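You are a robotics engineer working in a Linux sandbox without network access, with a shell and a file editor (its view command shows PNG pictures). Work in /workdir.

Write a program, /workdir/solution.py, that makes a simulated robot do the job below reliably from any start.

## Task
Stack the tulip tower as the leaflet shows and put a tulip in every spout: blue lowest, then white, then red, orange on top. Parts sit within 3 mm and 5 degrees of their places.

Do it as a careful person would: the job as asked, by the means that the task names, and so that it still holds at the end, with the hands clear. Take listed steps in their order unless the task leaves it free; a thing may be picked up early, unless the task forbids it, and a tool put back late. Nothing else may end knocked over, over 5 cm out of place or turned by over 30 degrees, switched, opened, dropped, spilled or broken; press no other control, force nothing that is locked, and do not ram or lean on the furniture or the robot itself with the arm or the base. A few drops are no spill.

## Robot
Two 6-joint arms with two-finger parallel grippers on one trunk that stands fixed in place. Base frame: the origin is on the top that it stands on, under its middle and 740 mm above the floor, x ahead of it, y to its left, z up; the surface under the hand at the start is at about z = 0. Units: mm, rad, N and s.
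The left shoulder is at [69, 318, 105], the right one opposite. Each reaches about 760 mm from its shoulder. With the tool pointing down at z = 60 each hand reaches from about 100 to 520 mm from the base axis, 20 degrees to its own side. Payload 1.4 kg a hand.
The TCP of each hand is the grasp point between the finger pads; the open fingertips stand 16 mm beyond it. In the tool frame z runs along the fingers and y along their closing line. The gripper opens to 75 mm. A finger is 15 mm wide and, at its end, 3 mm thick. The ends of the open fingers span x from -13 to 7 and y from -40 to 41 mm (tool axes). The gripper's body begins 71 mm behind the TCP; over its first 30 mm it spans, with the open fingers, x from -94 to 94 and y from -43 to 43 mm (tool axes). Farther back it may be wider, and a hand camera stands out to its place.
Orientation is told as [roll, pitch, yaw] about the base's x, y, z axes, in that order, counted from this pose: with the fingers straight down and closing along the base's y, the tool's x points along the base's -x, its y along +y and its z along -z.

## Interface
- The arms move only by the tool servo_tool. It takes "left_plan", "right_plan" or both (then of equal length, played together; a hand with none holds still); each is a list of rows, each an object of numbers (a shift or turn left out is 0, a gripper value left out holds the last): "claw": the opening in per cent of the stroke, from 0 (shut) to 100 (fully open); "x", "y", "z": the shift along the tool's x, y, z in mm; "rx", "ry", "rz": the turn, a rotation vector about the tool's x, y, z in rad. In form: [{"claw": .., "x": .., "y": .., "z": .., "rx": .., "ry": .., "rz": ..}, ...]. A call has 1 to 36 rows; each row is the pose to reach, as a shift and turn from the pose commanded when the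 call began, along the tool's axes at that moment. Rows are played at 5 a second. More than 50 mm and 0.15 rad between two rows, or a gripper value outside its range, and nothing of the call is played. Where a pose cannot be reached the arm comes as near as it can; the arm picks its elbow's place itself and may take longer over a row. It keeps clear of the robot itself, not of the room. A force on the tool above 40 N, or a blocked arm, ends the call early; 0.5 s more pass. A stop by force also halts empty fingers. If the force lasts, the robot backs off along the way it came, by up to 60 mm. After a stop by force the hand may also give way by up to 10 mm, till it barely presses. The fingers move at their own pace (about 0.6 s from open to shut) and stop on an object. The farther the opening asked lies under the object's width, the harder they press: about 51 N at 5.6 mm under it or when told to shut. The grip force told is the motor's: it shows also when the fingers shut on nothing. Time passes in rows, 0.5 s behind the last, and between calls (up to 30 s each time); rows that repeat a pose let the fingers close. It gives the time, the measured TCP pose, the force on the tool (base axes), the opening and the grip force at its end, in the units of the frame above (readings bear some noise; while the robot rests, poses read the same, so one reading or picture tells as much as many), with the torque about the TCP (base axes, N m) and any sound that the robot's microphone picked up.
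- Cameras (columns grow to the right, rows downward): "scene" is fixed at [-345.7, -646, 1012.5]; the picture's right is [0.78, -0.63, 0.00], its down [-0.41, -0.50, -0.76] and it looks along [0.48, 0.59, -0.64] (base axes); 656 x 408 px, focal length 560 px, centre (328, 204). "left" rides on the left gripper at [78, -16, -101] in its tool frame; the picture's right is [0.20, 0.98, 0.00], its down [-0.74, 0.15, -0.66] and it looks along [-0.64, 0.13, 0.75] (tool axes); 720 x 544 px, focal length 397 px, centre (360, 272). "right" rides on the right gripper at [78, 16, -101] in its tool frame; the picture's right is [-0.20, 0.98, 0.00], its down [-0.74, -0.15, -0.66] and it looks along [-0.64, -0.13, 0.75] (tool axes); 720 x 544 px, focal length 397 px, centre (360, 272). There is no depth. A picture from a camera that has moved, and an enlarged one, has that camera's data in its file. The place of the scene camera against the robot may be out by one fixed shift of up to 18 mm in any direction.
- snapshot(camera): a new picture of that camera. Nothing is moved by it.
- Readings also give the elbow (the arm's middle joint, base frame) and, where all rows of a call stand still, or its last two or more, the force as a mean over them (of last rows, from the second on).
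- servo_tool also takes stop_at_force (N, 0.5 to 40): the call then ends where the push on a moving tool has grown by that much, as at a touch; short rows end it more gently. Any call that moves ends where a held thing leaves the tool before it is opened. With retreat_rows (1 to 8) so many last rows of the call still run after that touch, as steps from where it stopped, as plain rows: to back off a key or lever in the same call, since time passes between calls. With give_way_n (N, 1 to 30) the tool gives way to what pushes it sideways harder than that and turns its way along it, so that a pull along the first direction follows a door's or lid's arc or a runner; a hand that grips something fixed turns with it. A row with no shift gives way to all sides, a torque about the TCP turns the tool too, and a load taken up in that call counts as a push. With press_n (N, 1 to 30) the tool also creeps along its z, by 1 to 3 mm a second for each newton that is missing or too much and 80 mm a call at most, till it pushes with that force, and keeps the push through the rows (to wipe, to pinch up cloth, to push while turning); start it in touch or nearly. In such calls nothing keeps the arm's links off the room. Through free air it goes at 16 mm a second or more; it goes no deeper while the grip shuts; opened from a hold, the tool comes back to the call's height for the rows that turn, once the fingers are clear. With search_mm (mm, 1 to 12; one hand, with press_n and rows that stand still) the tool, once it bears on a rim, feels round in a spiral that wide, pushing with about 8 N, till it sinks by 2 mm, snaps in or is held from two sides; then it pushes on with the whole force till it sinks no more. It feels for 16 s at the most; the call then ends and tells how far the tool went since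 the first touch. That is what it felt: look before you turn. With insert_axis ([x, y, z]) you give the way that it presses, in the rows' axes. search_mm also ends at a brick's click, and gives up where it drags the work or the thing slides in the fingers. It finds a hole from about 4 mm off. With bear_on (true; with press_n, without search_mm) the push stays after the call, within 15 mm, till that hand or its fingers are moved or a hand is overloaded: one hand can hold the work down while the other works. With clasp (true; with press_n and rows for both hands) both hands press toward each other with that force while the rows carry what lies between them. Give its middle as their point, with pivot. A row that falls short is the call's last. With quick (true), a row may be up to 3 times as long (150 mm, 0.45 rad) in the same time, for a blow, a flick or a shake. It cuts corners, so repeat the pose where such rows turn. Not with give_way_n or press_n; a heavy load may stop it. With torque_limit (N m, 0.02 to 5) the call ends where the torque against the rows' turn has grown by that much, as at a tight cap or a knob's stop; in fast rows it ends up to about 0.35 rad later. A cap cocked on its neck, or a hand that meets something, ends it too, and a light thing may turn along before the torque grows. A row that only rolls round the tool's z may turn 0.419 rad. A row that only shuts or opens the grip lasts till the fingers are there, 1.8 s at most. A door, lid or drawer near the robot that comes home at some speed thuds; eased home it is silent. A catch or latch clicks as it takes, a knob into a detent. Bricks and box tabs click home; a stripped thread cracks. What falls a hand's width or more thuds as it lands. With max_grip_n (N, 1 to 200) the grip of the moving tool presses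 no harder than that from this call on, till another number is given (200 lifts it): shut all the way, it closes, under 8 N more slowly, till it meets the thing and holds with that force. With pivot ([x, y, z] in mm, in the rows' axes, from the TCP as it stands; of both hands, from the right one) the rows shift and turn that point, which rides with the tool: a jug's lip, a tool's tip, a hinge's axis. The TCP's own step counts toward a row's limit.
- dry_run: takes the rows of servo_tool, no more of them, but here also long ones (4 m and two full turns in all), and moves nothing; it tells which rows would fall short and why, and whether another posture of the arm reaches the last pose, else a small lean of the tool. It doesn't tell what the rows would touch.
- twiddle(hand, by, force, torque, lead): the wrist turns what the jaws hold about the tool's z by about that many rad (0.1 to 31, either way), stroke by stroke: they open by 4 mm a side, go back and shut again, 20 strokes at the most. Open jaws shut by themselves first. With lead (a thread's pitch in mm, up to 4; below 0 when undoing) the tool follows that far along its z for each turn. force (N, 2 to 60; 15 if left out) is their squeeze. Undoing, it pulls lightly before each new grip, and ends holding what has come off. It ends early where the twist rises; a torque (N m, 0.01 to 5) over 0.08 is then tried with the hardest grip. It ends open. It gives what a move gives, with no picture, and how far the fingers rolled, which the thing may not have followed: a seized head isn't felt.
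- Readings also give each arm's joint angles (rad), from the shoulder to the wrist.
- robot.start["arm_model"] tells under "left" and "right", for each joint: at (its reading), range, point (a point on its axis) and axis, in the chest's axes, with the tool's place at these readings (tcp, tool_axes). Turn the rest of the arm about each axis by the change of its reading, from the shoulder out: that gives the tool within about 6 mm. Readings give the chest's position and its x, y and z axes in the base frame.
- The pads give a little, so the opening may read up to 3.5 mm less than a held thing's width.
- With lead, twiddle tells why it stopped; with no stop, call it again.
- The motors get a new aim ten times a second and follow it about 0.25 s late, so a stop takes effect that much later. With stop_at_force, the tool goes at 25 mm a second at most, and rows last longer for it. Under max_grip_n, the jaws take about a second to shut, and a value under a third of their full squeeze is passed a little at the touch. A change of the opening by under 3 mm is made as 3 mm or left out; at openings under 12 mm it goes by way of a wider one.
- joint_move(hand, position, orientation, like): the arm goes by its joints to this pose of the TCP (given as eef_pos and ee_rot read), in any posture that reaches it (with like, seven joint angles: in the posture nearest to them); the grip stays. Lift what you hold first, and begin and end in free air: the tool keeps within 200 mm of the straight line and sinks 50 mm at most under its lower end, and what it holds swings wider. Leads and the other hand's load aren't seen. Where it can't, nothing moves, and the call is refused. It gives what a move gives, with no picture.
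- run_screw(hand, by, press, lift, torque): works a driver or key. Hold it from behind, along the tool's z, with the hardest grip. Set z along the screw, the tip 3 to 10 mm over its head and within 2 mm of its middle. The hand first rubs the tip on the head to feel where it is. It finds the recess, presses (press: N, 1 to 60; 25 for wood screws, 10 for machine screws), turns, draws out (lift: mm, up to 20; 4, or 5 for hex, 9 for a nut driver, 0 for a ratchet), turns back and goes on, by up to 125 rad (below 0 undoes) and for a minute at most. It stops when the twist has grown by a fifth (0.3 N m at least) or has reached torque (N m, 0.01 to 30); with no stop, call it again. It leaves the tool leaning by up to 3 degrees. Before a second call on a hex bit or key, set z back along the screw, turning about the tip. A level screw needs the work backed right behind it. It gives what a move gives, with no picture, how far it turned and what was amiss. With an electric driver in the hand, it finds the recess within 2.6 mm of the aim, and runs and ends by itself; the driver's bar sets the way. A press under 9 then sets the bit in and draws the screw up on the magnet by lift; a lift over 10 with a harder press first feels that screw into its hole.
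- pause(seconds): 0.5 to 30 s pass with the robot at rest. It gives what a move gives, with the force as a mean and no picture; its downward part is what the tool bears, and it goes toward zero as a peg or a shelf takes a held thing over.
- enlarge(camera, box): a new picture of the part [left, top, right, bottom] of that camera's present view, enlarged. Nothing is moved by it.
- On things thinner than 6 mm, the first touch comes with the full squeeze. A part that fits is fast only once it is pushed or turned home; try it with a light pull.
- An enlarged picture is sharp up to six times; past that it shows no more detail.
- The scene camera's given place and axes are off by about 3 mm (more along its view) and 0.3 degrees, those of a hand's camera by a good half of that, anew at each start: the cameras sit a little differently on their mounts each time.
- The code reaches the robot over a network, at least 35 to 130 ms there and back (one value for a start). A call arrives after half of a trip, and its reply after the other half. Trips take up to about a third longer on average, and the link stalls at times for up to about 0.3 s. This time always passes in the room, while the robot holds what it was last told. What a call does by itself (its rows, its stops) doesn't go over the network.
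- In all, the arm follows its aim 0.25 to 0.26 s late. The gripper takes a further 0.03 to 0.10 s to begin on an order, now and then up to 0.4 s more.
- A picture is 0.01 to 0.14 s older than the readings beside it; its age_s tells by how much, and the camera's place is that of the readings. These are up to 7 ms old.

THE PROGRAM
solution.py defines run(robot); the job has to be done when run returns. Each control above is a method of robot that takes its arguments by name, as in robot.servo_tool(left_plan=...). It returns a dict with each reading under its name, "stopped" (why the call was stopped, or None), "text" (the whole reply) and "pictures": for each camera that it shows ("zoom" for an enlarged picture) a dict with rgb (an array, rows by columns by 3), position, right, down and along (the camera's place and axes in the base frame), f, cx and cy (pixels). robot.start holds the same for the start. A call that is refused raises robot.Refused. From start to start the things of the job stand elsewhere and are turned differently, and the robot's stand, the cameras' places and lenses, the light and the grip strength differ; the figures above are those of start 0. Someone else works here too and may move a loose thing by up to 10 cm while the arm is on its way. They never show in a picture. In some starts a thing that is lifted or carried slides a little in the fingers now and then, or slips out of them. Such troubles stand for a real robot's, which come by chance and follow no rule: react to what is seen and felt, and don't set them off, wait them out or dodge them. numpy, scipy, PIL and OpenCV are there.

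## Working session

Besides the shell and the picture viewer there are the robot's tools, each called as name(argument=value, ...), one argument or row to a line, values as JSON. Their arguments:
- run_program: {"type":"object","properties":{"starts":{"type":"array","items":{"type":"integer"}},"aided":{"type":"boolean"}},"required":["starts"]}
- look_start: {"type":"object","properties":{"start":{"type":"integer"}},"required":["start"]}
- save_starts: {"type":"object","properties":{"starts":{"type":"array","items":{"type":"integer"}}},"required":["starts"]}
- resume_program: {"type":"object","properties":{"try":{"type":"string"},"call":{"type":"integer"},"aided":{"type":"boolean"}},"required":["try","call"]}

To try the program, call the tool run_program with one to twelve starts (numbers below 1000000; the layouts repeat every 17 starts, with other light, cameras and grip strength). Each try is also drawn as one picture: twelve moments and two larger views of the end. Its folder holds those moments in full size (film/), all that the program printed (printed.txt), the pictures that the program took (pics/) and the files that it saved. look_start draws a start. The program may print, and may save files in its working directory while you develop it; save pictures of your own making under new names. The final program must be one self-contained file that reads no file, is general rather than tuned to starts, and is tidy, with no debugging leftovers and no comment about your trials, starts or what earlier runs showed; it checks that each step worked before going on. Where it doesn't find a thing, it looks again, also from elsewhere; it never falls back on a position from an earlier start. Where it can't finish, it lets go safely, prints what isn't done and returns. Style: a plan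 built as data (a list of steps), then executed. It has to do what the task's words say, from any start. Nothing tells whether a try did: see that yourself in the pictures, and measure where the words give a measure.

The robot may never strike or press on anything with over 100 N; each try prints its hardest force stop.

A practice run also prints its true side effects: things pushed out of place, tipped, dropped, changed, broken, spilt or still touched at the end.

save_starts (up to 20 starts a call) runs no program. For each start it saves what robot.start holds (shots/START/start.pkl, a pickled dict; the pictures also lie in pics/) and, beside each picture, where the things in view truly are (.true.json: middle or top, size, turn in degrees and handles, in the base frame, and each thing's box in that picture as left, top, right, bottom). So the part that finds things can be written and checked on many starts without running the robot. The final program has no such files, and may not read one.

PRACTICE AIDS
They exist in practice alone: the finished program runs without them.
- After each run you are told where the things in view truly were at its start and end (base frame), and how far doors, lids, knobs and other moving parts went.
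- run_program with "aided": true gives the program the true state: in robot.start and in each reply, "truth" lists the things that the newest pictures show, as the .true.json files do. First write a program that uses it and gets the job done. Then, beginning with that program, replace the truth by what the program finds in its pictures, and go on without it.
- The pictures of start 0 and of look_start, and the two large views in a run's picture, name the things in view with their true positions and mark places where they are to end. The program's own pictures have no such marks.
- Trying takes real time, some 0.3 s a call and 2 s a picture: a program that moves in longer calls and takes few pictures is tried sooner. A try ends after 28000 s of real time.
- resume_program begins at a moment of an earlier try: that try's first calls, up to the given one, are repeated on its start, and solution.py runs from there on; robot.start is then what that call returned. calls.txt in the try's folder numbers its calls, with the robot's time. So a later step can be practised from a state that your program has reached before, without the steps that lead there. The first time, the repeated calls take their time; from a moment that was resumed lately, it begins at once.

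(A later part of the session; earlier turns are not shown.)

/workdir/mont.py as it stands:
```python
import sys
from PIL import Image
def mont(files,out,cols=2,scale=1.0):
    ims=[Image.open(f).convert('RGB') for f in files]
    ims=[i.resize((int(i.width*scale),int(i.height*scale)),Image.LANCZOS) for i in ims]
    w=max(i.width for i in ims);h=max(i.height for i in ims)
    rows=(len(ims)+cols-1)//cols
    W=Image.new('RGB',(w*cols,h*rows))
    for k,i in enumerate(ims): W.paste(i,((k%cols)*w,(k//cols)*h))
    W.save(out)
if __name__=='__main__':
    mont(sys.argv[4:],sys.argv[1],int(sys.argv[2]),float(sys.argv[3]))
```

run_program(
  starts=[12,14,15,24,18,39],
)

```text
start 12: the program ran to its end; ended at 1118 s after 655 calls; force stops 0; side effects: none; picture: runs/023_start12/film.png
truly, at the start (base frame, mm): large tower tier middle [191.0, 144.0, 29.0], turned 2.0 degrees; medium tower tier middle [487.0, 447.0, 29.0], turned -9.0 degrees; small tower tier middle [500.0, 298.0, 29.0], turned 61.0 degrees; tower spire middle [265.0, 40.0, 35.0], turned 154.0 degrees; blue wooden tulip middle [167.0, 450.0, 66.0], turned -74.0 degrees; blue wooden tulip middle [308.0, -125.0, 66.0], turned -99.0 degrees; blue wooden tulip middle [268.0, 431.0, 66.0], turned -74.0 degrees; blue wooden tulip middle [255.0, -163.0, 66.0], turned -99.0 degrees; white wooden tulip middle [224.0, 418.0, 66.0], turned -74.0 degrees; white wooden tulip middle [217.0, -110.0, 66.0], turned -99.0 degrees; white wooden tulip middle [299.0, 488.0, 66.0], turned -74.0 degrees; white wooden tulip middle [346.0, -177.0, 66.0], turned -99.0 degrees; red wooden tulip middle [255.0, 475.0, 66.0], turned -74.0 degrees; red wooden tulip middle [205.0, -155.0, 66.0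], turned -99.0 degrees; red wooden tulip middle [263.0, -117.0, 66.0], turned -99.0 degrees; orange wooden tulip middle [349.0, -131.0, 66.0], turned -99.0 degrees
truly, at the end (base frame, mm): large tower tier middle [340.0, 200.0, 80.0], turned 90.0 degrees; medium tower tier middle [340.0, 201.0, 130.0], turned 0.0 degrees; small tower tier middle [340.0, 201.0, 180.0], turned 92.0 degrees; tower spire middle [340.0, 202.0, 236.0], turned -178.0 degrees; blue wooden tulip middle [284.0, 258.0, 117.0], turned -93.0 degrees; blue wooden tulip middle [283.0, 144.0, 117.0], turned -32.0 degrees; blue wooden tulip middle [398.0, 257.0, 118.0], turned -77.0 degrees; blue wooden tulip middle [397.0, 143.0, 117.0], turned -84.0 degrees; white wooden tulip middle [287.0, 254.0, 167.0], turned -92.0 degrees; white wooden tulip middle [394.0, 149.0, 167.0], turned -117.0 degrees; white wooden tulip middle [393.0, 254.0, 167.0], turned -63.0 degrees; white wooden tulip middle [287.0, 147.0, 167.0], turned -27.0 degrees; red wooden tulip middle [289.0, 248.0, 217.0], turned -96.0 degrees; red wooden tulip middle [293.0, 151.0, 217.0], turned -65.0 degrees; red wooden tulip middle [387.0, 252.0, 217.0], turned -101.0 degrees; red wooden tulip middle [391.0, 154.0, 217.0], turned -90.0 degrees
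The tower is stacked, with a tulip in every spout.

start 14: the program ran to its end; ended at 998 s after 569 calls; force stops 0; side effects: none; picture: runs/023_start14/film.png
truly, at the start (base frame, mm): large tower tier middle [167.0, -151.0, 29.0], turned 108.0 degrees; medium tower tier middle [445.0, -324.0, 29.0], turned 20.0 degrees; small tower tier middle [213.0, 192.0, 29.0], turned -63.0 degrees; tower spire middle [434.0, 17.0, 35.0], turned -91.0 degrees; blue wooden tulip middle [326.0, 163.0, 66.0], turned -79.0 degrees; blue wooden tulip middle [397.0, -446.0, 66.0], turned -103.0 degrees; blue wooden tulip middle [425.0, 136.0, 66.0], turned -79.0 degrees; blue wooden tulip middle [342.0, -480.0, 66.0], turned -103.0 degrees; white wooden tulip middle [380.0, 127.0, 66.0], turned -79.0 degrees; white wooden tulip middle [307.0, -425.0, 66.0], turned -103.0 degrees; white wooden tulip middle [461.0, 190.0, 66.0], turned -79.0 degrees; white wooden tulip middle [431.0, -501.0, 66.0], turned -103.0 degrees; red wooden tulip middle [416.0, 181.0, 66.0], turned -79.0 degrees; red wooden tulip middle [292.0, -469.0, 66.0], turned -103.0 degrees; red wooden tulip middle [470.0, 145.0, 66.0], turned -79.0 degrees; red wooden tulip middle [352.0, -436.0, 66.0], turned -103.0 degrees
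truly, at the end (base frame, mm): large tower tier middle [341.0, -149.0, 80.0], turned 90.0 degrees; medium tower tier middle [340.0, -150.0, 130.0], turned 0.0 degrees; small tower tier middle [341.0, -149.0, 180.0], turned 179.0 degrees; tower spire middle [342.0, -149.0, 236.0], turned -90.0 degrees; blue wooden tulip middle [398.0, -92.0, 117.0], turned -87.0 degrees; blue wooden tulip middle [398.0, -206.0, 117.0], turned -83.0 degrees; blue wooden tulip middle [284.0, -92.0, 117.0], turned -156.0 degrees; blue wooden tulip middle [284.0, -206.0, 117.0], turned -95.0 degrees; white wooden tulip middle [380.0, 127.0, 66.0], turned -79.0 degrees; white wooden tulip middle [307.0, -425.0, 66.0], turned -103.0 degrees; white wooden tulip middle [394.0, -97.0, 167.0], turned -152.0 degrees; white wooden tulip middle [432.0, -501.0, 66.0], turned -103.0 degrees; red wooden tulip middle [416.0, 181.0, 66.0], turned -79.0 degrees; red wooden tulip middle [292.0, -469.0, 66.0], turned -103.0 degrees; red wooden tulip middle [470.0, 145.0, 66.0], turned -79.0 degrees; red wooden tulip middle [352.0, -436.0, 66.0], turned -103.0 degrees
Trying again, as the large tier is not where it was.
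Trying again, as the spire is not where it was.
Trying again, as the holder is not where it was.
Trying again, as the white tulip is not where it was.
Trying again, as the holder is not where it was.
Trying again, as the white tulip is not where it was.
Trying again, as the white tulip is not where it was.
Trying again, as the white tulip is not where it was.
Trying again, as the white tulip is not where it was.
Trying again, as the holder is not where it was.
Trying again, as the white tulip is not where it was.
Trying again, as the white tulip is not where it was.
Not done: white tulip in every spout of the medium tier.
Not done: red tulip in every spout of the small tier.
Not done: orange tulip in every spout of the spire.

start 15: the program ran to its end; ended at 1149 s after 687 calls; force stops 0; side effects: none; picture: runs/023_start15/film.png
truly, at the start (base frame, mm): large tower tier middle [224.0, -104.0, 29.0], turned -26.0 degrees; medium tower tier middle [441.0, 396.0, 29.0], turned -141.0 degrees; small tower tier middle [203.0, 270.0, 29.0], turned 44.0 degrees; tower spire middle [219.0, 70.0, 35.0], turned 165.0 degrees; blue wooden tulip middle [171.0, 538.0, 66.0], turned -127.0 degrees; blue wooden tulip middle [423.0, 78.0, 66.0], turned -58.0 degrees; blue wooden tulip middle [217.0, 446.0, 66.0], turned -127.0 degrees; blue wooden tulip middle [409.0, 15.0, 66.0], turned -58.0 degrees; white wooden tulip middle [180.0, 474.0, 66.0], turned -127.0 degrees; white wooden tulip middle [345.0, 29.0, 66.0], turned -58.0 degrees; white wooden tulip middle [281.0, 455.0, 66.0], turned -127.0 degrees; white wooden tulip middle [486.0, 64.0, 66.0], turned -58.0 degrees; red wooden tulip middle [245.0, 483.0, 66.0], turned -127.0 degrees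; red wooden tulip middle [366.0, -13.0, 66.0], turned -58.0 degrees; red wooden tulip middle [254.0, 418.0, 66.0], turned -127.0 degrees; red wooden tulip middle [384.0, 53.0, 66.0], turned -58.0 degrees
truly, at the end (base frame, mm): large tower tier middle [340.0, 250.0, 80.0], turned 1.0 degrees; medium tower tier middle [339.0, 251.0, 130.0], turned -89.0 degrees; small tower tier middle [339.0, 251.0, 180.0], turned 3.0 degrees; tower spire middle [339.0, 251.0, 236.0], turned -177.0 degrees; blue wooden tulip middle [281.0, 306.0, 117.0], turned -176.0 degrees; blue wooden tulip middle [398.0, 194.0, 117.0], turned -6.0 degrees; blue wooden tulip middle [396.0, 308.0, 117.0], turned 179.0 degrees; blue wooden tulip middle [284.0, 192.0, 117.0], turned -33.0 degrees; white wooden tulip middle [287.0, 197.0, 167.0], turned 150.0 degrees; white wooden tulip middle [394.0, 199.0, 167.0], turned 2.0 degrees; white wooden tulip middle [285.0, 303.0, 167.0], turned -97.0 degrees; white wooden tulip middle [391.0, 305.0, 167.0], turned -1.0 degrees; red wooden tulip middle [288.0, 298.0, 217.0], turned -89.0 degrees; red wooden tulip middle [390.0, 204.0, 217.0], turned -48.0 degrees; red wooden tulip middle [386.0, 303.0, 217.0], turned -172.0 degrees; red wooden tulip middle [292.0, 200.0, 217.0], turned -30.0 degrees
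Trying again, as a red tulip is missing.
Trying again, as a orange tulip is missing.
Trying again, as a orange tulip is missing.
Trying again, as a orange tulip is missing.
Trying again, as a orange tulip is missing.
Trying again, as a orange tulip is missing.
Trying again, as a orange tulip is missing.
Trying again, as a orange tulip is missing.
Trying again, as a orange tulip is missing.
Trying again, as a orange tulip is missing.
Trying again, as a orange tulip is missing.
Not done: orange tulip in every spout of the spire.

start 24: the program ran to its end; ended at 1416 s after 814 calls; force stops 0; side effects: none; picture: runs/023_start24/film.png
truly, at the start (base frame, mm): large tower tier middle [193.0, 143.0, 29.0], turned -20.0 degrees; medium tower tier middle [229.0, 457.0, 29.0], turned 39.0 degrees; small tower tier middle [114.0, 457.0, 31.0], turned -137.0 degrees; tower spire middle [122.0, -141.0, 35.0], turned -133.0 degrees; blue wooden tulip middle [129.0, 626.0, 66.0], turned -97.0 degrees; blue wooden tulip middle [306.0, 10.0, 66.0], turned -91.0 degrees; blue wooden tulip middle [214.0, 569.0, 66.0], turned -97.0 degrees; blue wooden tulip middle [259.0, -35.0, 66.0], turned -91.0 degrees; white wooden tulip middle [169.0, 575.0, 66.0], turned -97.0 degrees; white wooden tulip middle [214.0, 12.0, 66.0], turned -91.0 degrees; white wooden tulip middle [266.0, 609.0, 66.0], turned -97.0 degrees; white wooden tulip middle [351.0, -36.0, 66.0], turned -91.0 degrees; red wooden tulip middle [220.0, 615.0, 66.0], turned -97.0 degrees; red wooden tulip middle [208.0, -34.0, 66.0], turned -91.0 degrees; red wooden tulip middle [260.0, 563.0, 66.0], turned -97.0 degrees; red wooden tulip middle [260.0, 11.0, 66.0], turned -91.0 degrees
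truly, at the end (base frame, mm): large tower tier middle [240.0, 300.0, 80.0], turned 1.0 degrees; medium tower tier middle [240.0, 300.0, 130.0], turned 0.0 degrees; small tower tier middle [241.0, 300.0, 180.0], turned -1.0 degrees; tower spire middle [240.0, 301.0, 236.0], turned -91.0 degrees; blue wooden tulip middle [296.0, 358.0, 117.0], turned -95.0 degrees; blue wooden tulip middle [185.0, 242.0, 117.0], turned -26.0 degrees; blue wooden tulip middle [182.0, 356.0, 117.0], turned -91.0 degrees; blue wooden tulip middle [298.0, 244.0, 117.0], turned -50.0 degrees; white wooden tulip middle [188.0, 354.0, 167.0], turned -125.0 degrees; white wooden tulip middle [293.0, 247.0, 167.0], turned -117.0 degrees; white wooden tulip middle [293.0, 353.0, 167.0], turned -174.0 degrees; white wooden tulip middle [187.0, 247.0, 167.0], turned -88.0 degrees; red wooden tulip middle [290.0, 349.0, 217.0], turned 155.0 degrees; red wooden tulip middle [191.0, 252.0, 217.0], turned -62.0 degrees; red wooden tulip middle [192.0, 350.0, 217.0], turned -123.0 degrees; red wooden tulip middle [289.0, 250.0, 217.0], turned -93.0 degrees
Trying again, as the left arm stopped: it fell short.
Trying again, as the grip on the red tulip is amiss.
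Trying again, as the grip on the red tulip is amiss.
The tower is stacked, with a tulip in every spout.

start 18: the program ran to its end; ended at 1146 s after 688 calls; force stops 0; side effects: none; picture: runs/023_start18/film.png
truly, at the start (base frame, mm): large tower tier middle [121.0, -124.0, 29.0], turned -125.0 degrees; medium tower tier middle [445.0, 128.0, 29.0], turned -6.0 degrees; small tower tier middle [199.0, 64.0, 29.0], turned -160.0 degrees; tower spire middle [474.0, -99.0, 35.0], turned 150.0 degrees; blue wooden tulip middle [325.0, 295.0, 66.0], turned -61.0 degrees; blue wooden tulip middle [264.0, -393.0, 66.0], turned -118.0 degrees; blue wooden tulip middle [428.0, 300.0, 66.0], turned -61.0 degrees; blue wooden tulip middle [202.0, -413.0, 66.0], turned -118.0 degrees; white wooden tulip middle [387.0, 278.0, 66.0], turned -61.0 degrees; white wooden tulip middle [182.0, -351.0, 66.0], turned -118.0 degrees; white wooden tulip middle [445.0, 363.0, 66.0], turned -61.0 degrees; white wooden tulip middle [283.0, -455.0, 66.0], turned -118.0 degrees; red wooden tulip middle [405.0, 340.0, 66.0], turned -61.0 degrees; red wooden tulip middle [157.0, -389.0, 66.0], turned -118.0 degrees; red wooden tulip middle [468.0, 323.0, 66.0], turned -61.0 degrees; red wooden tulip middle [223.0, -372.0, 66.0], turned -118.0 degrees
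truly, at the end (base frame, mm): large tower tier middle [340.0, -50.0, 80.0], turned -180.0 degrees; medium tower tier middle [340.0, -50.0, 130.0], turned -90.0 degrees; small tower tier middle [341.0, -50.0, 180.0], turned -179.0 degrees; tower spire middle [341.0, -50.0, 236.0], turned 91.0 degrees; blue wooden tulip middle [397.0, 7.0, 117.0], turned -63.0 degrees; blue wooden tulip middle [396.0, -107.0, 117.0], turned -93.0 degrees; blue wooden tulip middle [282.0, 7.0, 117.0], turned -145.0 degrees; blue wooden tulip middle [283.0, -107.0, 117.0], turned -55.0 degrees; white wooden tulip middle [287.0, 3.0, 167.0], turned -84.0 degrees; white wooden tulip middle [394.0, -102.0, 167.0], turned -83.0 degrees; white wooden tulip middle [394.0, 3.0, 167.0], turned -142.0 degrees; white wooden tulip middle [288.0, -103.0, 167.0], turned -27.0 degrees; red wooden tulip middle [291.0, -1.0, 217.0], turned -123.0 degrees; red wooden tulip middle [293.0, -100.0, 217.0], turned -21.0 degrees; red wooden tulip middle [389.0, 1.0, 217.0], turned -86.0 degrees; red wooden tulip middle [390.0, -98.0, 217.0], turned -6.0 degrees
Trying again, as the white tulip is not where it was.
Trying again, as the white tulip is not where it was.
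Trying again, as the white tulip is not where it was.
The tower is stacked, with a tulip in every spout.

start 39: the program ran to its end; ended at 1028 s after 639 calls; force stops 0; side effects: none; picture: runs/023_start39/film.png
truly, at the start (base frame, mm): large tower tier middle [315.0, -26.0, 29.0], turned -138.0 degrees; medium tower tier middle [476.0, 486.0, 29.0], turned -156.0 degrees; small tower tier middle [464.0, 295.0, 29.0], turned -167.0 degrees; tower spire middle [219.0, 138.0, 35.0], turned 41.0 degrees; blue wooden tulip middle [176.0, 444.0, 66.0], turned -75.0 degrees; blue wooden tulip middle [414.0, -163.0, 66.0], turned -80.0 degrees; blue wooden tulip middle [277.0, 424.0, 66.0], turned -75.0 degrees; blue wooden tulip middle [377.0, -216.0, 66.0], turned -80.0 degrees; white wooden tulip middle [232.0, 412.0, 66.0], turned -75.0 degrees; white wooden tulip middle [323.0, -179.0, 66.0], turned -80.0 degrees; white wooden tulip middle [309.0, 480.0, 66.0], turned -75.0 degrees; white wooden tulip middle [467.0, -200.0, 66.0], turned -80.0 degrees; red wooden tulip middle [265.0, 468.0, 66.0], turned -75.0 degrees; red wooden tulip middle [327.0, -225.0, 66.0], turned -80.0 degrees; red wooden tulip middle [321.0, 436.0, 66.0], turned -75.0 degrees; red wooden tulip middle [369.0, -171.0, 66.0], turned -80.0 degrees
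truly, at the end (base frame, mm): large tower tier middle [341.0, 150.0, 80.0], turned -90.0 degrees; medium tower tier middle [341.0, 149.0, 130.0], turned 180.0 degrees; small tower tier middle [342.0, 150.0, 180.0], turned -180.0 degrees; tower spire middle [342.0, 150.0, 236.0], turned 90.0 degrees; blue wooden tulip middle [284.0, 207.0, 117.0], turned -93.0 degrees; blue wooden tulip middle [398.0, 93.0, 117.0], turned -79.0 degrees; blue wooden tulip middle [397.0, 207.0, 117.0], turned -87.0 degrees; blue wooden tulip middle [283.0, 93.0, 117.0], turned -35.0 degrees; white wooden tulip middle [395.0, 202.0, 167.0], turned -141.0 degrees; white wooden tulip middle [395.0, 96.0, 167.0], turned -83.0 degrees; white wooden tulip middle [289.0, 203.0, 167.0], turned -125.0 degrees; white wooden tulip middle [289.0, 96.0, 167.0], turned -27.0 degrees; red wooden tulip middle [292.0, 198.0, 217.0], turned -114.0 degrees; red wooden tulip middle [391.0, 101.0, 217.0], turned -39.0 degrees; red wooden tulip middle [391.0, 199.0, 217.0], turned -96.0 degrees; red wooden tulip middle [292.0, 101.0, 217.0], turned -34.0 degrees
Trying again, as the medium tier is not where it was.
The tower is stacked, with a tulip in every spout.
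```

```bash
cd /workdir/runs/023_start14; grep -n -E "ITEM|TROUBLE|REJ|STOP|END" dev.log | cut -c1-200
```

```text
45:  fit 4 REJECTED
49:  fit 6 REJECTED
79:ITEM large tier right 20 0+0 plinth call 104 cpu 83 real 312
83:  fit 19 REJECTED
84:TROUBLE 115 the large tier is not where it was
86:ITEM large tier left 40 0+1 plinth call 119 cpu 90 real 366
98:ITEM medium tier right 20 0+0 large tier call 156 cpu 99 real 494
110:ITEM small tier right 30 1+0 medium tier call 194 cpu 107 real 605
122:ITEM spire right 40 1+5 small tier call 226 cpu 118 real 705
126:  fit 43 REJECTED
127:TROUBLE 237 the spire is not where it was
129:ITEM spire right 40 1+5 small tier call 243 cpu 121 real 741
150:ITEM blue tulip left 40 1+1 large tier call 282 cpu 154 real 897
164:ITEM blue tulip right 40 2+1 large tier call 319 cpu 164 real 1002
179:ITEM blue tulip right 20 2+0 large tier call 356 cpu 174 real 1108
191:ITEM blue tulip left 20 2+0 large tier call 384 cpu 196 real 1209
203:ITEM white tulip right 50 1+2 medium tier call 413 cpu 207 real 1298
205:  fit 84 REJECTED
206:TROUBLE 418 the holder is not where it was
212:ITEM white tulip left 40 2+2 medium tier call 424 cpu 214 real 1331
226:ITEM white tulip right 50 3+2 medium tier call 464 cpu 226 real 1461
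229:TROUBLE 469 the white tulip is not where it was
233:ITEM white tulip right 50 2+1 medium tier call 475 cpu 232 real 1497
235:  fit 95 REJECTED
236:TROUBLE 480 the holder is not where it was
242:ITEM white tulip right 50 3+2 medium tier call 486 cpu 240 real 1535
244:TROUBLE 489 the white tulip is not where it was
246:  fit 97 REJECTED
251:ITEM white tulip right 50 3+1 medium tier call 495 cpu 252 real 1572
253:TROUBLE 498 the white tulip is not where it was
257:ITEM white tulip right 50 2+2 medium tier call 504 cpu 259 real 1609
259:TROUBLE 507 the white tulip is not where it was
264:ITEM white tulip right 50 2+1 medium tier call 513 cpu 265 real 1638
266:TROUBLE 516 the white tulip is not where it was
270:ITEM white tulip right 50 3+1 medium tier call 522 cpu 271 real 1666
272:  fit 109 REJECTED
273:TROUBLE 525 the holder is not where it was
285:  fit 111 REJECTED
295:ITEM white tulip right 50 3+2 medium tier call 551 cpu 288 real 1756
298:TROUBLE 556 the white tulip is not where it was
302:ITEM white tulip right 50 3+1 medium tier call 562 cpu 294 real 1790
304:TROUBLE 565 the white tulip is not where it was
305:END cpu 296 real 1810
```

```bash
cd /workdir/runs/023_start15; grep -n -E "ITEM|TROUBLE|REJ|STOP|END" dev.log | cut -c1-200; cd ../023_start18;  grep -n -E "ITEM|TROUBLE|REJ|STOP|END" dev.log | cut -c1-200
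```

```text
31:ITEM large tier left 20 0+0 plinth call 57 cpu 47 real 166
43:ITEM medium tier left 20 1+0 large tier call 91 cpu 58 real 254
55:ITEM small tier left 30 3+0 medium tier call 122 cpu 66 real 337
67:ITEM spire left 32 1+4 small tier call 150 cpu 75 real 430
79:ITEM blue tulip left 50 3+1 large tier call 180 cpu 86 real 533
93:ITEM blue tulip left 10 0+1 large tier call 215 cpu 96 real 638
107:ITEM blue tulip right 40 2+1 large tier call 247 cpu 107 real 734
121:ITEM blue tulip right 30 2+0 large tier call 285 cpu 118 real 837
135:ITEM white tulip left 60 5+2 medium tier call 322 cpu 132 real 950
149:ITEM white tulip left 30 0+2 medium tier call 359 cpu 144 real 1070
161:ITEM white tulip right 50 3+2 medium tier call 389 cpu 155 real 1164
177:ITEM white tulip left 20 1+1 medium tier call 430 cpu 174 real 1305
189:ITEM red tulip right 60 2+2 small tier call 458 cpu 186 real 1403
204:ITEM red tulip left 30 2+1 small tier call 492 cpu 201 real 1530
216:ITEM red tulip right 30 0+0 small tier call 521 cpu 211 real 1648
234:TROUBLE 563 a red tulip is missing
235:ITEM red tulip left 60 3+3 small tier call 563 cpu 229 real 1788
253:TROUBLE 610 a orange tulip is missing
258:TROUBLE 618 a orange tulip is missing
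263:TROUBLE 626 a orange tulip is missing
268:TROUBLE 634 a orange tulip is missing
273:TROUBLE 642 a orange tulip is missing
278:TROUBLE 650 a orange tulip is missing
283:TROUBLE 658 a orange tulip is missing
288:TROUBLE 666 a orange tulip is missing
293:TROUBLE 674 a orange tulip is missing
298:TROUBLE 682 a orange tulip is missing
299:END cpu 300 real 2185
28:ITEM large tier left 30 1+1 plinth call 53 cpu 47 real 174
40:ITEM medium tier left 30 0+1 large tier call 84 cpu 58 real 254
54:ITEM small tier left 40 1+2 medium tier call 118 cpu 67 real 352
68:ITEM spire right 40 1+5 small tier call 154 cpu 78 real 486
80:ITEM blue tulip left 40 1+1 large tier call 187 cpu 89 real 588
94:ITEM blue tulip right 40 2+1 large tier call 229 cpu 99 real 704
108:ITEM blue tulip right 20 2+0 large tier call 270 cpu 108 real 805
121:ITEM blue tulip left 20 2+0 large tier call 305 cpu 118 real 909
135:ITEM white tulip left 40 1+2 medium tier call 339 cpu 142 real 1045
150:ITEM white tulip right 50 7+2 medium tier call 378 cpu 158 real 1173
152:TROUBLE 384 the white tulip is not where it was
156:ITEM white tulip right 40 6+4 medium tier call 390 cpu 164 real 1212
158:TROUBLE 393 the white tulip is not where it was
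162:ITEM white tulip right 40 5+4 medium tier call 399 cpu 169 real 1234
164:TROUBLE 402 the white tulip is not where it was
168:ITEM white tulip right 50 6+2 medium tier call 408 cpu 175 real 1256
182:ITEM white tulip right 10 1+0 medium tier call 443 cpu 184 real 1355
194:ITEM white tulip left 20 0+0 medium tier call 473 cpu 194 real 1456
206:ITEM red tulip right 50 2+3 small tier call 501 cpu 207 real 1563
220:ITEM red tulip left 50 1+3 small tier call 540 cpu 216 real 1696
234:ITEM red tulip left 20 0+0 small tier call 577 cpu 225 real 1812
246:ITEM red tulip right 30 1+0 small tier call 609 cpu 240 real 1926
258:ITEM orange tulip right 60 3+2 spire call 642 cpu 249 real 2025
273:END cpu 259 real 2127
```

```bash
cd /workdir/runs/023_start14; sed -n 203,305p dev.log | cut -c1-260
```

```text
ITEM white tulip right 50 1+2 medium tier call 413 cpu 207 real 1298
  fit 84 call 418 r:0.49/437 | holde:0.30/60 yello:0.36/54 red t:0.40/75 white:0.37/78 | holde [-0.7  1.2  0. ] [-0.   0.   0.2] 0.2s 
  fit 84 REJECTED
TROUBLE 418 the holder is not where it was
  recognise scene [ 345. -495.] 0.28 ('holder', array([ 348.1, -453.8,   -0. ]), 0) 0.5s
  recognise scene [ 348.1 -453.8] 0.28 ('holder', array([ 348.1, -454.5,   -0. ]), 0) 0.5s
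  recognise scene [ 435. -525.] 0.11 ('holder', array([ 381.3, -512.3,    0. ]), 0) 0.5s
  recognise scene [ 255. -465.] 0.16 ('holder', array([ 345.4, -467.2,   -0. ]), 0) 0.6s
  recognise scene [ 345.4 -467.2] 0.29 ('holder', array([ 348.1, -454.2,   -0. ]), 0) 0.5s
ITEM white tulip left 40 2+2 medium tier call 424 cpu 214 real 1331
  fit 85 call 430 l:0.76/121 | holde:0.00/0 | holde [ 0.4  0.7 -0. ] [ 0.  -0.   0.2] 0.1s 
  fit 86 call 432 l:0.80/125 | holde:0.00/0 0.1s 
  fit 87 call 440 l:0.68/476 r:0.68/671 s:0.74/658 | mediu:0.63/122 white:0.72/322 | white [-1.1  0.7  2.3] [ 0.5  2.1 -0.4] 1.3s 
   misfit [ 1.3 51.3  2.5]
  fit 88 call 444 l:0.69/572 r:0.70/669 s:0.74/659 | mediu:0.63/122 holde:0.31/47 white:0.76/328 1.2s 
   misfit [ 4.3 31.7  0.6]
  fit 89 call 454 l:0.69/540 r:0.70/652 s:0.74/660 | mediu:0.63/122 holde:0.41/46 white:0.74/317 1.1s 
   misfit [ 0.3 36.8  0.2]
   stage [ 1.  17.1  0.1]
  fit 90 call 459 l:0.70/473 r:0.72/568 s:0.73/616 | mediu:0.64/164 white:0.77/197 | white [ 0.7 -0.   0.6] [ 0.   0.3 -0. ] 1.2s 
   misfit [ 0.7 -1.3  0.3]
  fit 91 call 464 l:0.62/472 r:0.71/605 s:0.72/610 | white:0.68/252 | white [-0.9 -0.6 -0.7] [ 0.2  0.2 -0.2] 1.1s 
   after True [ 1.3 -1.1  3.7]
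ITEM white tulip right 50 3+2 medium tier call 464 cpu 226 real 1461
  fit 92 call 469 r:0.42/462 | holde:0.24/65 orang:0.34/52 red t:0.40/76 white:0.17/76 | holde [0.4 1.3 0. ] [-0.   0.  -2.9] 0.2s 
  fit 92 call 469 r:0.47/470 | holde:0.28/69 red t:0.41/69 white:0.33/75 | holde [-0.1  1.2  0. ] [-0. -0. -3.] 1.0s WIDER
TROUBLE 469 the white tulip is not where it was
  fit 93 call 472 r:0.56/599 |  0.2s 
  fit 94 call 475 r:0.55/601 l:0.69/331 s:0.66/419 | white:0.54/187 0.9s 
   after True [0.1 0.7 1.8]
ITEM white tulip right 50 2+1 medium tier call 475 cpu 232 real 1497
  fit 95 call 480 r:0.49/435 | white:0.35/74 holde:0.33/62 yello:0.39/46 red t:0.40/83 0.2s 
  fit 95 REJECTED
TROUBLE 480 the holder is not where it was
  recognise scene [ 345. -495.] 0.27 ('holder', array([ 348.2, -454.1,   -0. ]), 0) 0.6s
  recognise scene [ 348.1 -454. ] 0.27 ('holder', array([ 348.1, -454.7,   -0. ]), 0) 0.6s
  recognise scene [ 435. -525.] 0.25 ('holder', array([ 347.3, -453.4,   -0.1]), 0) 0.7s
  recognise scene [ 347.3 -453.4] 0.24 ('holder', array([ 347.9, -454.3,   -0. ]), 0) 0.6s
  recognise scene [ 255. -465.] 0.14 ('holder', array([ 345.8, -468.5,   -0. ]), 0) 0.6s
ITEM white tulip right 50 3+2 medium tier call 486 cpu 240 real 1535
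  fit 96 call 489 r:0.46/477 | holde:0.28/68 white:0.40/67 white:0.14/49 | holde [-1.9 -0.2  0. ] [ 0.  -0.  -1.4] 0.3s 
TROUBLE 489 the white tulip is not where it was
  fit 97 call 492 r:0.51/613 | white:0.33/101 holde:0.27/49 red t:0.37/68 0.3s 
  fit 97 REJECTED
  fit 98 call 495 r:0.53/608 l:0.70/470 s:0.65/367 | white:0.51/253 holde:0.41/159 | white [-1.1 -1.  -1.2] [ 1.6  0.5 -0. ] 0.9s 
  fit 99 call 495 l:0.64/461 s:0.64/374 | white:0.56/156 blue :0.16/54 | white [-1.  -0.8 -0.1] [ 1.5  0.3 -0. ] 0.6s 
  fit 99 call 495 l:0.70/465 s:0.64/376 | white:0.56/155 | white [-1.  -0.8 -0.2] [1.4 0.4 0. ] 1.8s WIDER
   after True [ 1.2 -0.2  1.5]
ITEM white tulip right 50 3+1 medium tier call 495 cpu 252 real 1572
  fit 100 call 498 r:0.48/446 | white:0.33/74 holde:0.30/65 yello:0.40/48 red t:0.41/80 | holde [-0.8  0.7  0.1] [-0.   0.   0.5] 0.2s 
TROUBLE 498 the white tulip is not where it was
  fit 101 call 501 r:0.54/626 |  0.2s 
  fit 102 call 504 r:0.55/627 l:0.71/470 s:0.65/445 | white:0.56/257 | white [-1.1 -0.4 -1.5] [ 0.3 -1.4 -0. ] 0.8s 
   after True [ 1.3 -0.5  2.6]
ITEM white tulip right 50 2+2 medium tier call 504 cpu 259 real 1609
  fit 103 call 507 r:0.53/457 | white:0.31/74 holde:0.38/65 0.2s 
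TROUBLE 507 the white tulip is not where it was
  fit 104 call 510 r:0.55/510 |  0.2s 
  fit 104 call 510 r:0.57/511 |  | r [-0.5 -0.  -2.1] [-0.1  0.2 -0.2] 0.6s WIDER
  fit 105 call 513 r:0.59/507 l:0.70/463 s:0.66/501 | white:0.55/254 | white [-0.8 -0.3 -1.9] [-0.5 -1.4 -0. ] 0.8s 
   after True [ 0.7 -1.1  2.4]
ITEM white tulip right 50 2+1 medium tier call 513 cpu 265 real 1638
  fit 106 call 516 r:0.48/419 | white:0.33/72 holde:0.32/62 red t:0.38/74 0.2s 
TROUBLE 516 the white tulip is not where it was
  fit 107 call 519 r:0.50/461 | yello:0.39/85 0.2s 
  fit 108 call 522 r:0.52/463 l:0.71/464 s:0.66/508 | white:0.54/263 | white [-0.1 -0.9 -0.8] [ 1.   0.2 -0. ] 0.8s 
   after True [ 0.9 -0.3  1.6]
ITEM white tulip right 50 3+1 medium tier call 522 cpu 271 real 1666
  fit 109 call 525 r:0.48/435 | white:0.35/73 holde:0.33/62 yello:0.34/67 red t:0.40/70 0.2s 
  fit 109 REJECTED
TROUBLE 525 the holder is not where it was
  recognise scene [ 345. -495.] 0.27 ('holder', array([ 348.2, -454.1,   -0. ]), 0) 0.5s
  recognise scene [ 348.1 -454.1] 0.26 ('holder', array([ 348.2, -454.8,   -0. ]), 0) 0.5s
  recognise scene [ 435. -525.] 0.25 ('holder', array([ 347.3, -453.6,   -0.1]), 0) 0.5s
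  recognise scene [ 347.4 -453.6] 0.24 ('holder', array([ 348. , -454.3,   -0. ]), 0) 0.5s
  recognise scene [ 255. -465.] 0.13 ('holder', array([ 296.8, -491.4,   -0. ]), 0) 0.5s
  fit 110 call 534 l:0.67/482 |  0.3s 
  recognise left [ 450. -585.] 0.14 ('holder', array([ 393.1, -481.8,    0.1]), 0) 0.6s
  recognise left [ 345. -600.] 0.14 ('holder', array([ 332.4, -464.1,    0.1]), 0) 0.6s
  recognise left [ 315. -510.] 0.23 ('holder', array([ 350.7, -458.9,    0.1]), 0) 0.6s
  recognise left [ 350.8 -458.9] 0.25 ('holder', array([ 361.7, -475.7,    0. ]), 0) 0.6s
  fit 111 call 540 r:0.00/0 |  0.0s 
  fit 111 REJECTED
  recognise right [ 405. -555.] 0.17 ('holder', array([ 348. , -461.2,   -0. ]), 0) 0.6s
  recognise right [ 348.  -461.3] 0.16 ('holder', array([ 351.1, -459.6,    0. ]), 0) 0.6s
  recognise right [ 375. -465.] 0.20 ('holder', array([ 354.9, -463.7,    0.1]), 0) 0.6s
  recognise right [ 354.9 -463.7] 0.18 ('holder', array([ 353. , -462.5,    0. ]), 0) 0.6s
  recognise right [ 270. -525.] 0.09 ('holder', array([ 242.1, -461.4,   -0. ]), 0) 0.6s
  recognise scene [ 390. -495.] 0.27 ('holder', array([ 348.8, -454.4,   -0. ]), 0) 0.5s
  recognise scene [ 348.9 -454.3] 0.28 ('holder', array([ 349.8, -455.4,   -0. ]), 0) 0.5s
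  recognise scene [ 330. -420.] 0.28 ('holder', array([ 349.8, -455.8,   -0. ]), 0) 0.6s
  recognise scene [ 349.9 -455.8] 0.28 ('holder', array([ 349.4, -455. ,   -0. ]), 0) 0.6s
ITEM white tulip right 50 3+2 medium tier call 551 cpu 288 real 1756
  fit 112 call 556 r:0.42/439 | holde:0.26/82 white:0.40/61 yello:0.40/89 | holde [-3.8  0.8  0. ] [ 0.   0.  -2.3] 0.2s 
  fit 112 call 556 r:0.47/470 | holde:0.27/68 white:0.36/75 | holde [-2.4  0.6  0. ] [ 0.  -0.  -1.2] 0.6s WIDER
TROUBLE 556 the white tulip is not where it was
  fit 113 call 559 r:0.56/597 |  0.2s 
  fit 114 call 562 r:0.57/594 l:0.71/477 s:0.66/416 | white:0.57/251 | white [-0.7 -0.4 -1.6] [ 0.7 -1.1 -0. ] 0.8s 
   after True [ 0.7 -1.   1.9]
ITEM white tulip right 50 3+1 medium tier call 562 cpu 294 real 1790
  fit 115 call 565 r:0.53/456 | white:0.27/77 holde:0.39/66 0.2s 
TROUBLE 565 the white tulip is not where it was
END cpu 296 real 1810
```

```bash
cd /workdir/dev; cat p4_vision.py
```

```text
# ---------------------------------------------------------------- vision: fitting shapes to pictures

PLAIN = 0.42
SWELL = 1.5


def ramp(value, low, high):
    return np.clip((value - low) / (high - low), 0, 1)


def spread(shift, turn):
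    """A covariance from standard deviations in mm and degrees."""
    return np.diag(np.r_[np.broadcast_to(shift, 3), np.broadcast_to(turn, 3) * DEG] ** 2)


@dataclass(eq=False)
class Body:
    """A pose on a parent. Its doubt is a covariance of steps about the pivot, in the parent's axes.

    Its play is the doubt about what may change unseen.
    """
    local: np.ndarray
    doubt: np.ndarray = None
    shape: Shape = None
    pivot: np.ndarray = None
    parent: object = None
    play: np.ndarray = 0

    @property
    def pose(self):
        return self.local if self.parent is None else self.parent.pose @ self.local

    @property
    def anchor(self):
        return place(self.local, self.shape.middle if self.pivot is None else self.pivot)

    @property
    def centre(self):
        return place(self.pose, self.shape.middle)

    def chain(self):
        """Itself and its parents, as far as they are in doubt."""
        return ([] if self.doubt is None else [self]) + (self.parent.chain() if self.parent else [])

    def lever(self, points):
        """The shift of each point for a step of this body."""
        base = np.eye(4) if self.parent is None else self.parent.pose
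        arms = place(inv(base), points) - self.anchor
        turns = np.cross(np.eye(3), arms[:, None]).transpose(0, 2, 1)
        return base[:3, :3] @ np.concatenate([np.broadcast_to(np.eye(3), turns.shape), turns], 2)


def camera_pose(picture):
    axes = np.array([picture[name] for name in ("right", "down", "along")], float).T
    return frame(picture["position"], rot(rotvec(axes)))


class Lens:
    """How a camera's picture maps the room."""

    def __init__(self, name, picture, camera):
        self.name, self.camera = name, camera
        self.f, self.centre = picture["f"], np.array([picture["cx"], picture["cy"]]) - 0.5
        self.size = np.array(np.shape(picture["rgb"])[1::-1])

    @property
    def pose(self):
        return self.camera.pose

    @property
    def eye(self):
        return self.pose[:3, 3]

    def at(self, pose):
        moved = copy.copy(self)
        moved.camera = Body(pose)
        return moved

    def project(self, points):
        local = (points - self.eye) @ self.pose[:3, :3]
        return local[..., :2] / np.maximum(local[..., 2:], 1) * self.f + self.centre

    def rays(self, pixels):
        return unit(np.c_[(pixels - self.centre) / self.f, np.ones(len(pixels))] @ self.pose[:3, :3].T)

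    def shows(self, pixels, margin=2):
        return np.all((pixels >= margin) & (pixels < self.size - margin), -1)

    def scale(self, points):
        """Pixels to a mm."""
        return self.f / norm(points - self.eye)

    def sees(self, points, solids, depth=0.0):
        """Which points lie in the picture with nothing before them, or nothing nearer than depth."""
        free = solids.cast(self.eye, unit(points - self.eye))[0] > norm(points - self.eye) - depth
        return free & self.shows(self.project(points))


class View(Lens):
    """A picture, and for each pixel how well it fits each paint."""

    def __init__(self, name, picture, camera):
        super().__init__(name, picture, camera)
        self.rgb = np.asarray(picture["rgb"], np.float32)
        red, green, blue = cv2.split(cv2.GaussianBlur(self.rgb, (0, 0), 0.8))
        light = (red + green + blue) / 3 + 12
        cool, leafy = (blue - red) / light, (green - (red + blue) / 2) / light
        self.tones = cv2.merge([np.log(light), cool * 0.9, leafy * 1.2])
        hue = (green - blue) / np.maximum(red - blue, 1)
        warm = ramp(-cool, 0.5, 0.9)
        paint = [np.ones_like(light)] * 11
        paint[WHITE] = ramp(-abs(cool), -0.5, -0.22) * ramp(light, 45, 85)
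        paint[BLUE] = ramp(cool, 0.1, 0.4)
        paint[GREEN] = ramp((green - np.maximum(red, blue)) / light, -0.02, 0.18)
        paint[RED] = warm * ramp(-hue, -0.2, -0.1)
        paint[ORANGE] = ramp(-cool, 0.8, 1.2) * ramp(hue, 0.1, 0.2) * ramp(-hue, -0.62, -0.5)
        paint[YELLOW] = ramp(-cool, 0.8, 1.1) * ramp(hue, 0.55, 0.68)
        paint[BEECH] = np.maximum(ramp(-cool, 0.15, 0.35) * ramp(hue, 0.35, 0.48), ramp(light, 240, 255))
        paint[BLACK] = ramp(-light, -110, -60) * ramp(-abs(cool), -0.45, -0.25)
        paint[PAINTED] = np.maximum(paint[WHITE], 0.7 * paint[BLUE])
        paint[BLOSSOM] = np.max([paint[k] for k in TULIPS], 0)
        self.paint = np.array(paint)

    def paint_at(self, paints, pixels):
        x, y = np.moveaxis(np.clip(np.rint(pixels).astype(int), 0, self.size - 1), -1, 0)
        return self.paint[paints, y, x]

    def agreement(self, edges, pixels, gap):
        """How well the paints on the two sides of pixels (edges by any number) are those expected."""
        step = edges.normals[:, None] * gap
        first, second = edges.paints[:, :1], edges.paints[:, 1:]
        a, b = self.paint_at(first, pixels - step), self.paint_at(second, pixels + step)
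        spill_a = self.paint_at(first, pixels + step) * (first != OTHER)
        spill_b = self.paint_at(second, pixels - step) * (second != OTHER)
        spill = np.where((first == OTHER) | (second == OTHER), spill_a + spill_b, spill_a * spill_b)
        return a * b * (1 - 0.75 * spill) * self.shows(pixels)


class Edges:
    """The edge points of a shape that a view can see, with the paints expected on their two sides."""

    def __init__(self, view, shape, pose, solids, most=500):
        rows = shape.edges(place(inv(pose), view.eye))
        points = place(pose, rows[:, :3])
        tangents, towards, facing = (rows[:, k:k + 3] @ pose[:3, :3].T for k in (3, 6, 9))
        sight, pixels = unit(points - view.eye), view.project(points)
        painted = norm(facing) > 0
        keep = np.flatnonzero(view.shows(pixels, -0.15 * view.size[1]) & (norm(np.cross(sight, tangents)) > 0.25)
                              & (~painted | (np.sum(sight * facing, 1) < -0.25)))
        if len(keep) > 3 * most:
            keep = keep[np.sort(np.argsort(keep * 0.618034 % 1)[:3 * most])]
        points, pixels, painted = points[keep], pixels[keep], painted[keep]
        normals = unit(view.project(points + 0.1 * tangents[keep]) - pixels)[:, ::-1] * [-1, 1]
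        normals[np.sum((view.project(points + 0.1 * towards[keep]) - pixels) * normals, 1) < 0] *= -1
        depth = norm(points - view.eye)
        gap = normals * np.maximum(1.1 * view.f / depth, 0.7)[:, None]
        hit, which = solids.cast(view.eye, view.rays(np.r_[pixels - gap, pixels + gap]))
        hit, which = hit.reshape(2, -1).T - depth[:, None], which.reshape(2, -1).T
        paints = np.where(which < 0, OTHER, solids.paints[which])
        paints[painted] = WHITE, BLUE
        plain = np.where(paints == PAINTED, WHITE, paints)
        alike = plain[:, 0] == plain[:, 1]
        clear = solids.cast(view.eye, unit(points - view.eye), 0.7)[0] > depth - 0.3
        seen = clear & (hit.max(1) > -4) & (hit.min(1) > -9) & (hit.min(1) < 6) & (plain != BLACK).all(1)
        seen = np.flatnonzero(seen)
        seen = seen[np.sort(np.argsort(seen * 0.618034 % 1)[:most])]
        self.rows, self.points, self.pixels, self.normals = keep[seen], points[seen], pixels[seen], normals[seen]
        self.paints, self.weights = paints[seen], np.where(alike, 0.3, 1.0)[seen]
        self.sided = norm(towards[self.rows]) > 0
        self.scale = view.f / np.median(depth) if len(depth) else 1.0

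    def pull(self, view):
        """Pixels along each normal for a shift of its point."""
        local = (self.points - view.eye) @ view.pose[:3, :3]
        pull = np.c_[self.normals, -np.sum(self.normals * local[:, :2], 1) / local[:, 2]] * view.f / local[:, 2:]
        return pull @ view.pose[:3, :3].T

    def profile(self, view, reach, step):
        """Offsets along the normals, how sharply the picture changes there, and how well its paints agree."""
        offsets = np.arange(-reach - step, reach + 1.5 * step, step)
        pixels = (self.pixels[:, None] + self.normals[:, None] * offsets[:, None]).astype(np.float32)
        aside = (self.normals[:, None, ::-1] * [1.2, -1.2]).astype(np.float32)
        tones = sum(cv2.remap(view.tones, pixels + k * aside, None, cv2.INTER_LINEAR, borderMode=cv2.BORDER_REPLICATE)
                    for k in (-1, 0, 1)) / 3
        change = norm(tones[:, 2:] - tones[:, :-2]) / min(step, 1.5)
        peak = change / (ndimage.maximum_filter1d(change, 2 * round(1.5 / step) + 1) + 1e-6)
        strength = change ** 2 / (change ** 2 + 0.15 ** 2) * peak ** 6
        gap = max(1.8, step, min(0.7 * self.scale, 3))
        return offsets[1:-1], strength, view.agreement(self, pixels[:, 1:-1], gap)


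def match(view, edges, blur):
    """For each edge: the offset to the picture's edge within about blur pixels, the trust in it, and its score.

    The score asks less of the paints than the trust does, as shadows and glare change them.
    """
    offsets, strength, agreement = edges.profile(view, 2.5 * blur + 1, max(0.5, blur / 5))
    strength = strength * np.exp(-0.5 * (offsets / blur) ** 2)
    trust = strength * (0.04 + 0.96 * agreement)
    sharp = trust ** 2 + 1e-12
    return sharp @ offsets / sharp.sum(1), trust.max(1), np.max(strength * (0.65 + 0.35 * agreement), 1)


def best_shifts(view, groups, reach, warps=np.zeros((1, 1, 2))):
    """The shifts in the picture that lay groups of edges best on its paints, and how well they lie then.

    They share a shift of up to reach pixels, and differ by one of the warps (groups by any number).
    """
    step = max(reach / 14, 1.2)
    half = int(reach / step)
    cells = np.indices((2 * half + 1,) * 2).reshape(2, -1).T
    grid, score = (cells - half) * step, 0
    for edges, warp in zip(groups, warps):
        field = edges.weights @ view.agreement(edges, edges.pixels[:, None] + grid, 1.2 * step)
        score += ndimage.map_coordinates(field.reshape(2 * half + 1, -1), (cells[:, None] + warp / step).T, order=1,
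                                         mode="nearest")
    warp, cell = np.unravel_index(np.argmax(score * (1 - 0.15 * (norm(grid) / reach) ** 2)), score.shape)
    return grid[cell] + warps[:, warp], score[warp, cell] / (sum(edges.weights.sum() for edges in groups) + 5)


def unswollen(values, weights):
    """Values without most of their weighted mean: blur and light make all outlines swell or shrink together."""
    total = weights.sum() + 1e-9
    return values - (1 - (1 + SWELL ** 2 * total) ** -0.5) * np.multiply.outer(weights > 0, weights @ values / total)


def solids_of(bodies):
    return Solids((body.shape, body.pose) for body in bodies)


@dataclass
class Search:
    """Coarse steps that range over shares of the doubt, then fine ones within so many pixels.

    Slack is how many times its play is added to the doubt of a free-standing body.
    """
    scopes: tuple
    blurs: tuple
    slack: float = 0.0


class Fit:
    """Moves the doubtful bodies and cameras till the shapes lie on the pictures' edges.

    Sightings are pairs of a view and bodies that are sought in it together, as far off as the doubt allows.
    Others are bodies that may hide them.
    """

    def __init__(self, sightings, others, search):
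        self.sightings, self.views = sightings, list(dict.fromkeys(view for view, _ in sightings))
        sought = [body for _, bodies in sightings for body in bodies]
        free = dict.fromkeys(link for body in sought + [view.camera for view in self.views] for link in body.chain())
        self.slots = {body: slice(6 * k, 6 * k + 6) for k, body in enumerate(free)}
        self.bodies, self.rng = dict.fromkeys(sought + list(others)), np.random.default_rng(0)
        self.before, self.found = self.state(), {}
        self.run(search)

    def state(self):
        return {body: (body.local, body.doubt) for body in self.slots}

    def restore(self, state):
        for body, (local, doubt) in state.items():
            body.local, body.doubt = local, doubt

    def run(self, search):
        self.doubt = linalg.block_diag(*[doubt + search.slack * body.play * (body.parent is None)
                                         for body, (_, doubt) in self.before.items()])
        known, self.found = np.linalg.inv(self.doubt), {}
        for scope, blur in [(scope, 0) for scope in search.scopes] + [(0, blur) for blur in search.blurs]:
            normal, solids = known.copy(), solids_of(self.bodies)
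            pull = known @ np.ravel([offset(body.local, local, body.anchor) for body, (local, _) in self.before.items()])
            for view, bodies in self.sightings:
                for rows, gaps, weights in self.measure(view, bodies, solids, scope, blur):
                    normal += rows.T @ (rows * weights[:, None])
                    pull += rows.T @ (weights * gaps)
            doubt = np.linalg.inv(normal)
            for body, slot in self.slots.items():
                body.local, body.doubt = nudged(body.local, doubt[slot] @ pull, body.anchor), doubt[slot, slot]

    def improve(self, search):
        """Searches on from the present poses, and goes back to them unless that is clearly better."""
        state, found, score = self.state(), self.found, self.score()
        self.run(search)
        if self.score() < score + 0.015:
            self.restore(state)
            self.found = found

    def measure(self, view, bodies, solids, scope, blur):
        """Rows of the least squares problem; without blur, from a search for all the bodies at once."""
        near = [body for body in bodies
                if view.shows(view.project(body.centre), -body.shape.reach * view.scale(body.centre))]
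        most = min(1200 // (len(near) + 2), 360) // (1 if blur else 2)
        groups = {body: Edges(view, body.shape, body.pose, solids, most) for body in near}
        groups = {body: edges for body, edges in groups.items() if len(edges.points)}
        self.found.update({(view, body): np.zeros(3) for body in bodies})
        shifts = self.seek(view, groups, scope) if groups and scope else {}
        for body, edges in groups.items():
            gaps, trust, score = match(view, edges, blur) if blur else (edges.normals @ shifts[body], 1.0, 1.0)
            expected = edges.weights * view.shows(edges.pixels)
            self.found[view, body] = np.array([np.sum(expected * value) for value in (1, trust, score)])
            rows = (edges.pull(view)[:, None] @ self.relative(body, view.camera, edges.points))[:, 0]
            weights = expected * trust / (2 + (0.5 * edges.scale) ** 2 + ((blur or 8) - 1.5) ** 2)
            yield *(unswollen(values, weights * edges.sided) for values in (rows, gaps)), weights

    def seek(self, view, groups, scope):
        """The shift in the picture of each body's edges, from among those that the doubt allows."""
        steps = self.rng.multivariate_normal(0 * self.doubt[0], self.doubt, 120, check_valid="ignore")
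        steps *= np.linspace(0, 1, len(steps))[:, None] ** 0.3 * scope * 1.3
        middles = {body: edges.points.mean(0)[None] for body, edges in groups.items()}
        moves = np.array([view.project(middle + steps @ self.relative(body, view.camera, middle)[0].T)
                          - view.project(middle) for body, middle in middles.items()])
        sizes = [edges.weights.sum() for edges in groups.values()]
        common, scale = np.average(moves, 0, sizes), np.average([edges.scale for edges in groups.values()], 0, sizes)
        reach = min(4 * scope * scale + 3 * common.std(0).max(), 100 * scale)
        return dict(zip(groups, best_shifts(view, groups.values(), reach, moves - common)[0]))

    def relative(self, body, other, points):
        """The shift of points of one body against another, for steps of all that is fitted."""
        rows = np.zeros((len(points), 3, 6 * len(self.slots)))
        for owner, sign in ((body, 1), (other, -1)):
            for link in owner.chain():
                if link in self.slots:
                    rows[..., self.slots[link]] += sign * link.lever(points)
        return rows

    def tally(self, bodies=None, view=None):
        """How many edges should show, and the sums of their trust and score; of some bodies or one view if given."""
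        return sum((row for (seer, body), row in self.found.items()
                    if view in (None, seer) and (bodies is None or body in bodies)), np.zeros(3))

    def score(self, bodies=None, view=None):
        count, _, score = self.tally(bodies, view)
        return score / (count + 8)

    def shows(self, bodies=None, view=None):
        """Whether bodies show plainly in a view, or in any."""
        return any(self.score(bodies, each) > PLAIN for each in ([view] if view else self.views))

    def denies(self, bodies=None, view=None):
        """Whether bodies should show and don't."""
        return self.tally(bodies, view)[0] > 45 and not self.shows(bodies, view)

    def dissent(self, view):
        """The share of a view's edges that belong to bodies which it denies."""
        denied = [body for body in self.bodies if self.denies([body], view)]
        return self.tally(denied, view)[0] / (self.tally(view=view)[0] + 1)
```

```bash
cd /workdir/runs/023_start14/fits; python /workdir/mont.py /tmp/m.png 2 1.0 084_right.jpg 092_right.jpg 093_right.jpg 094_scene.jpg
```

```text
(no output)
```

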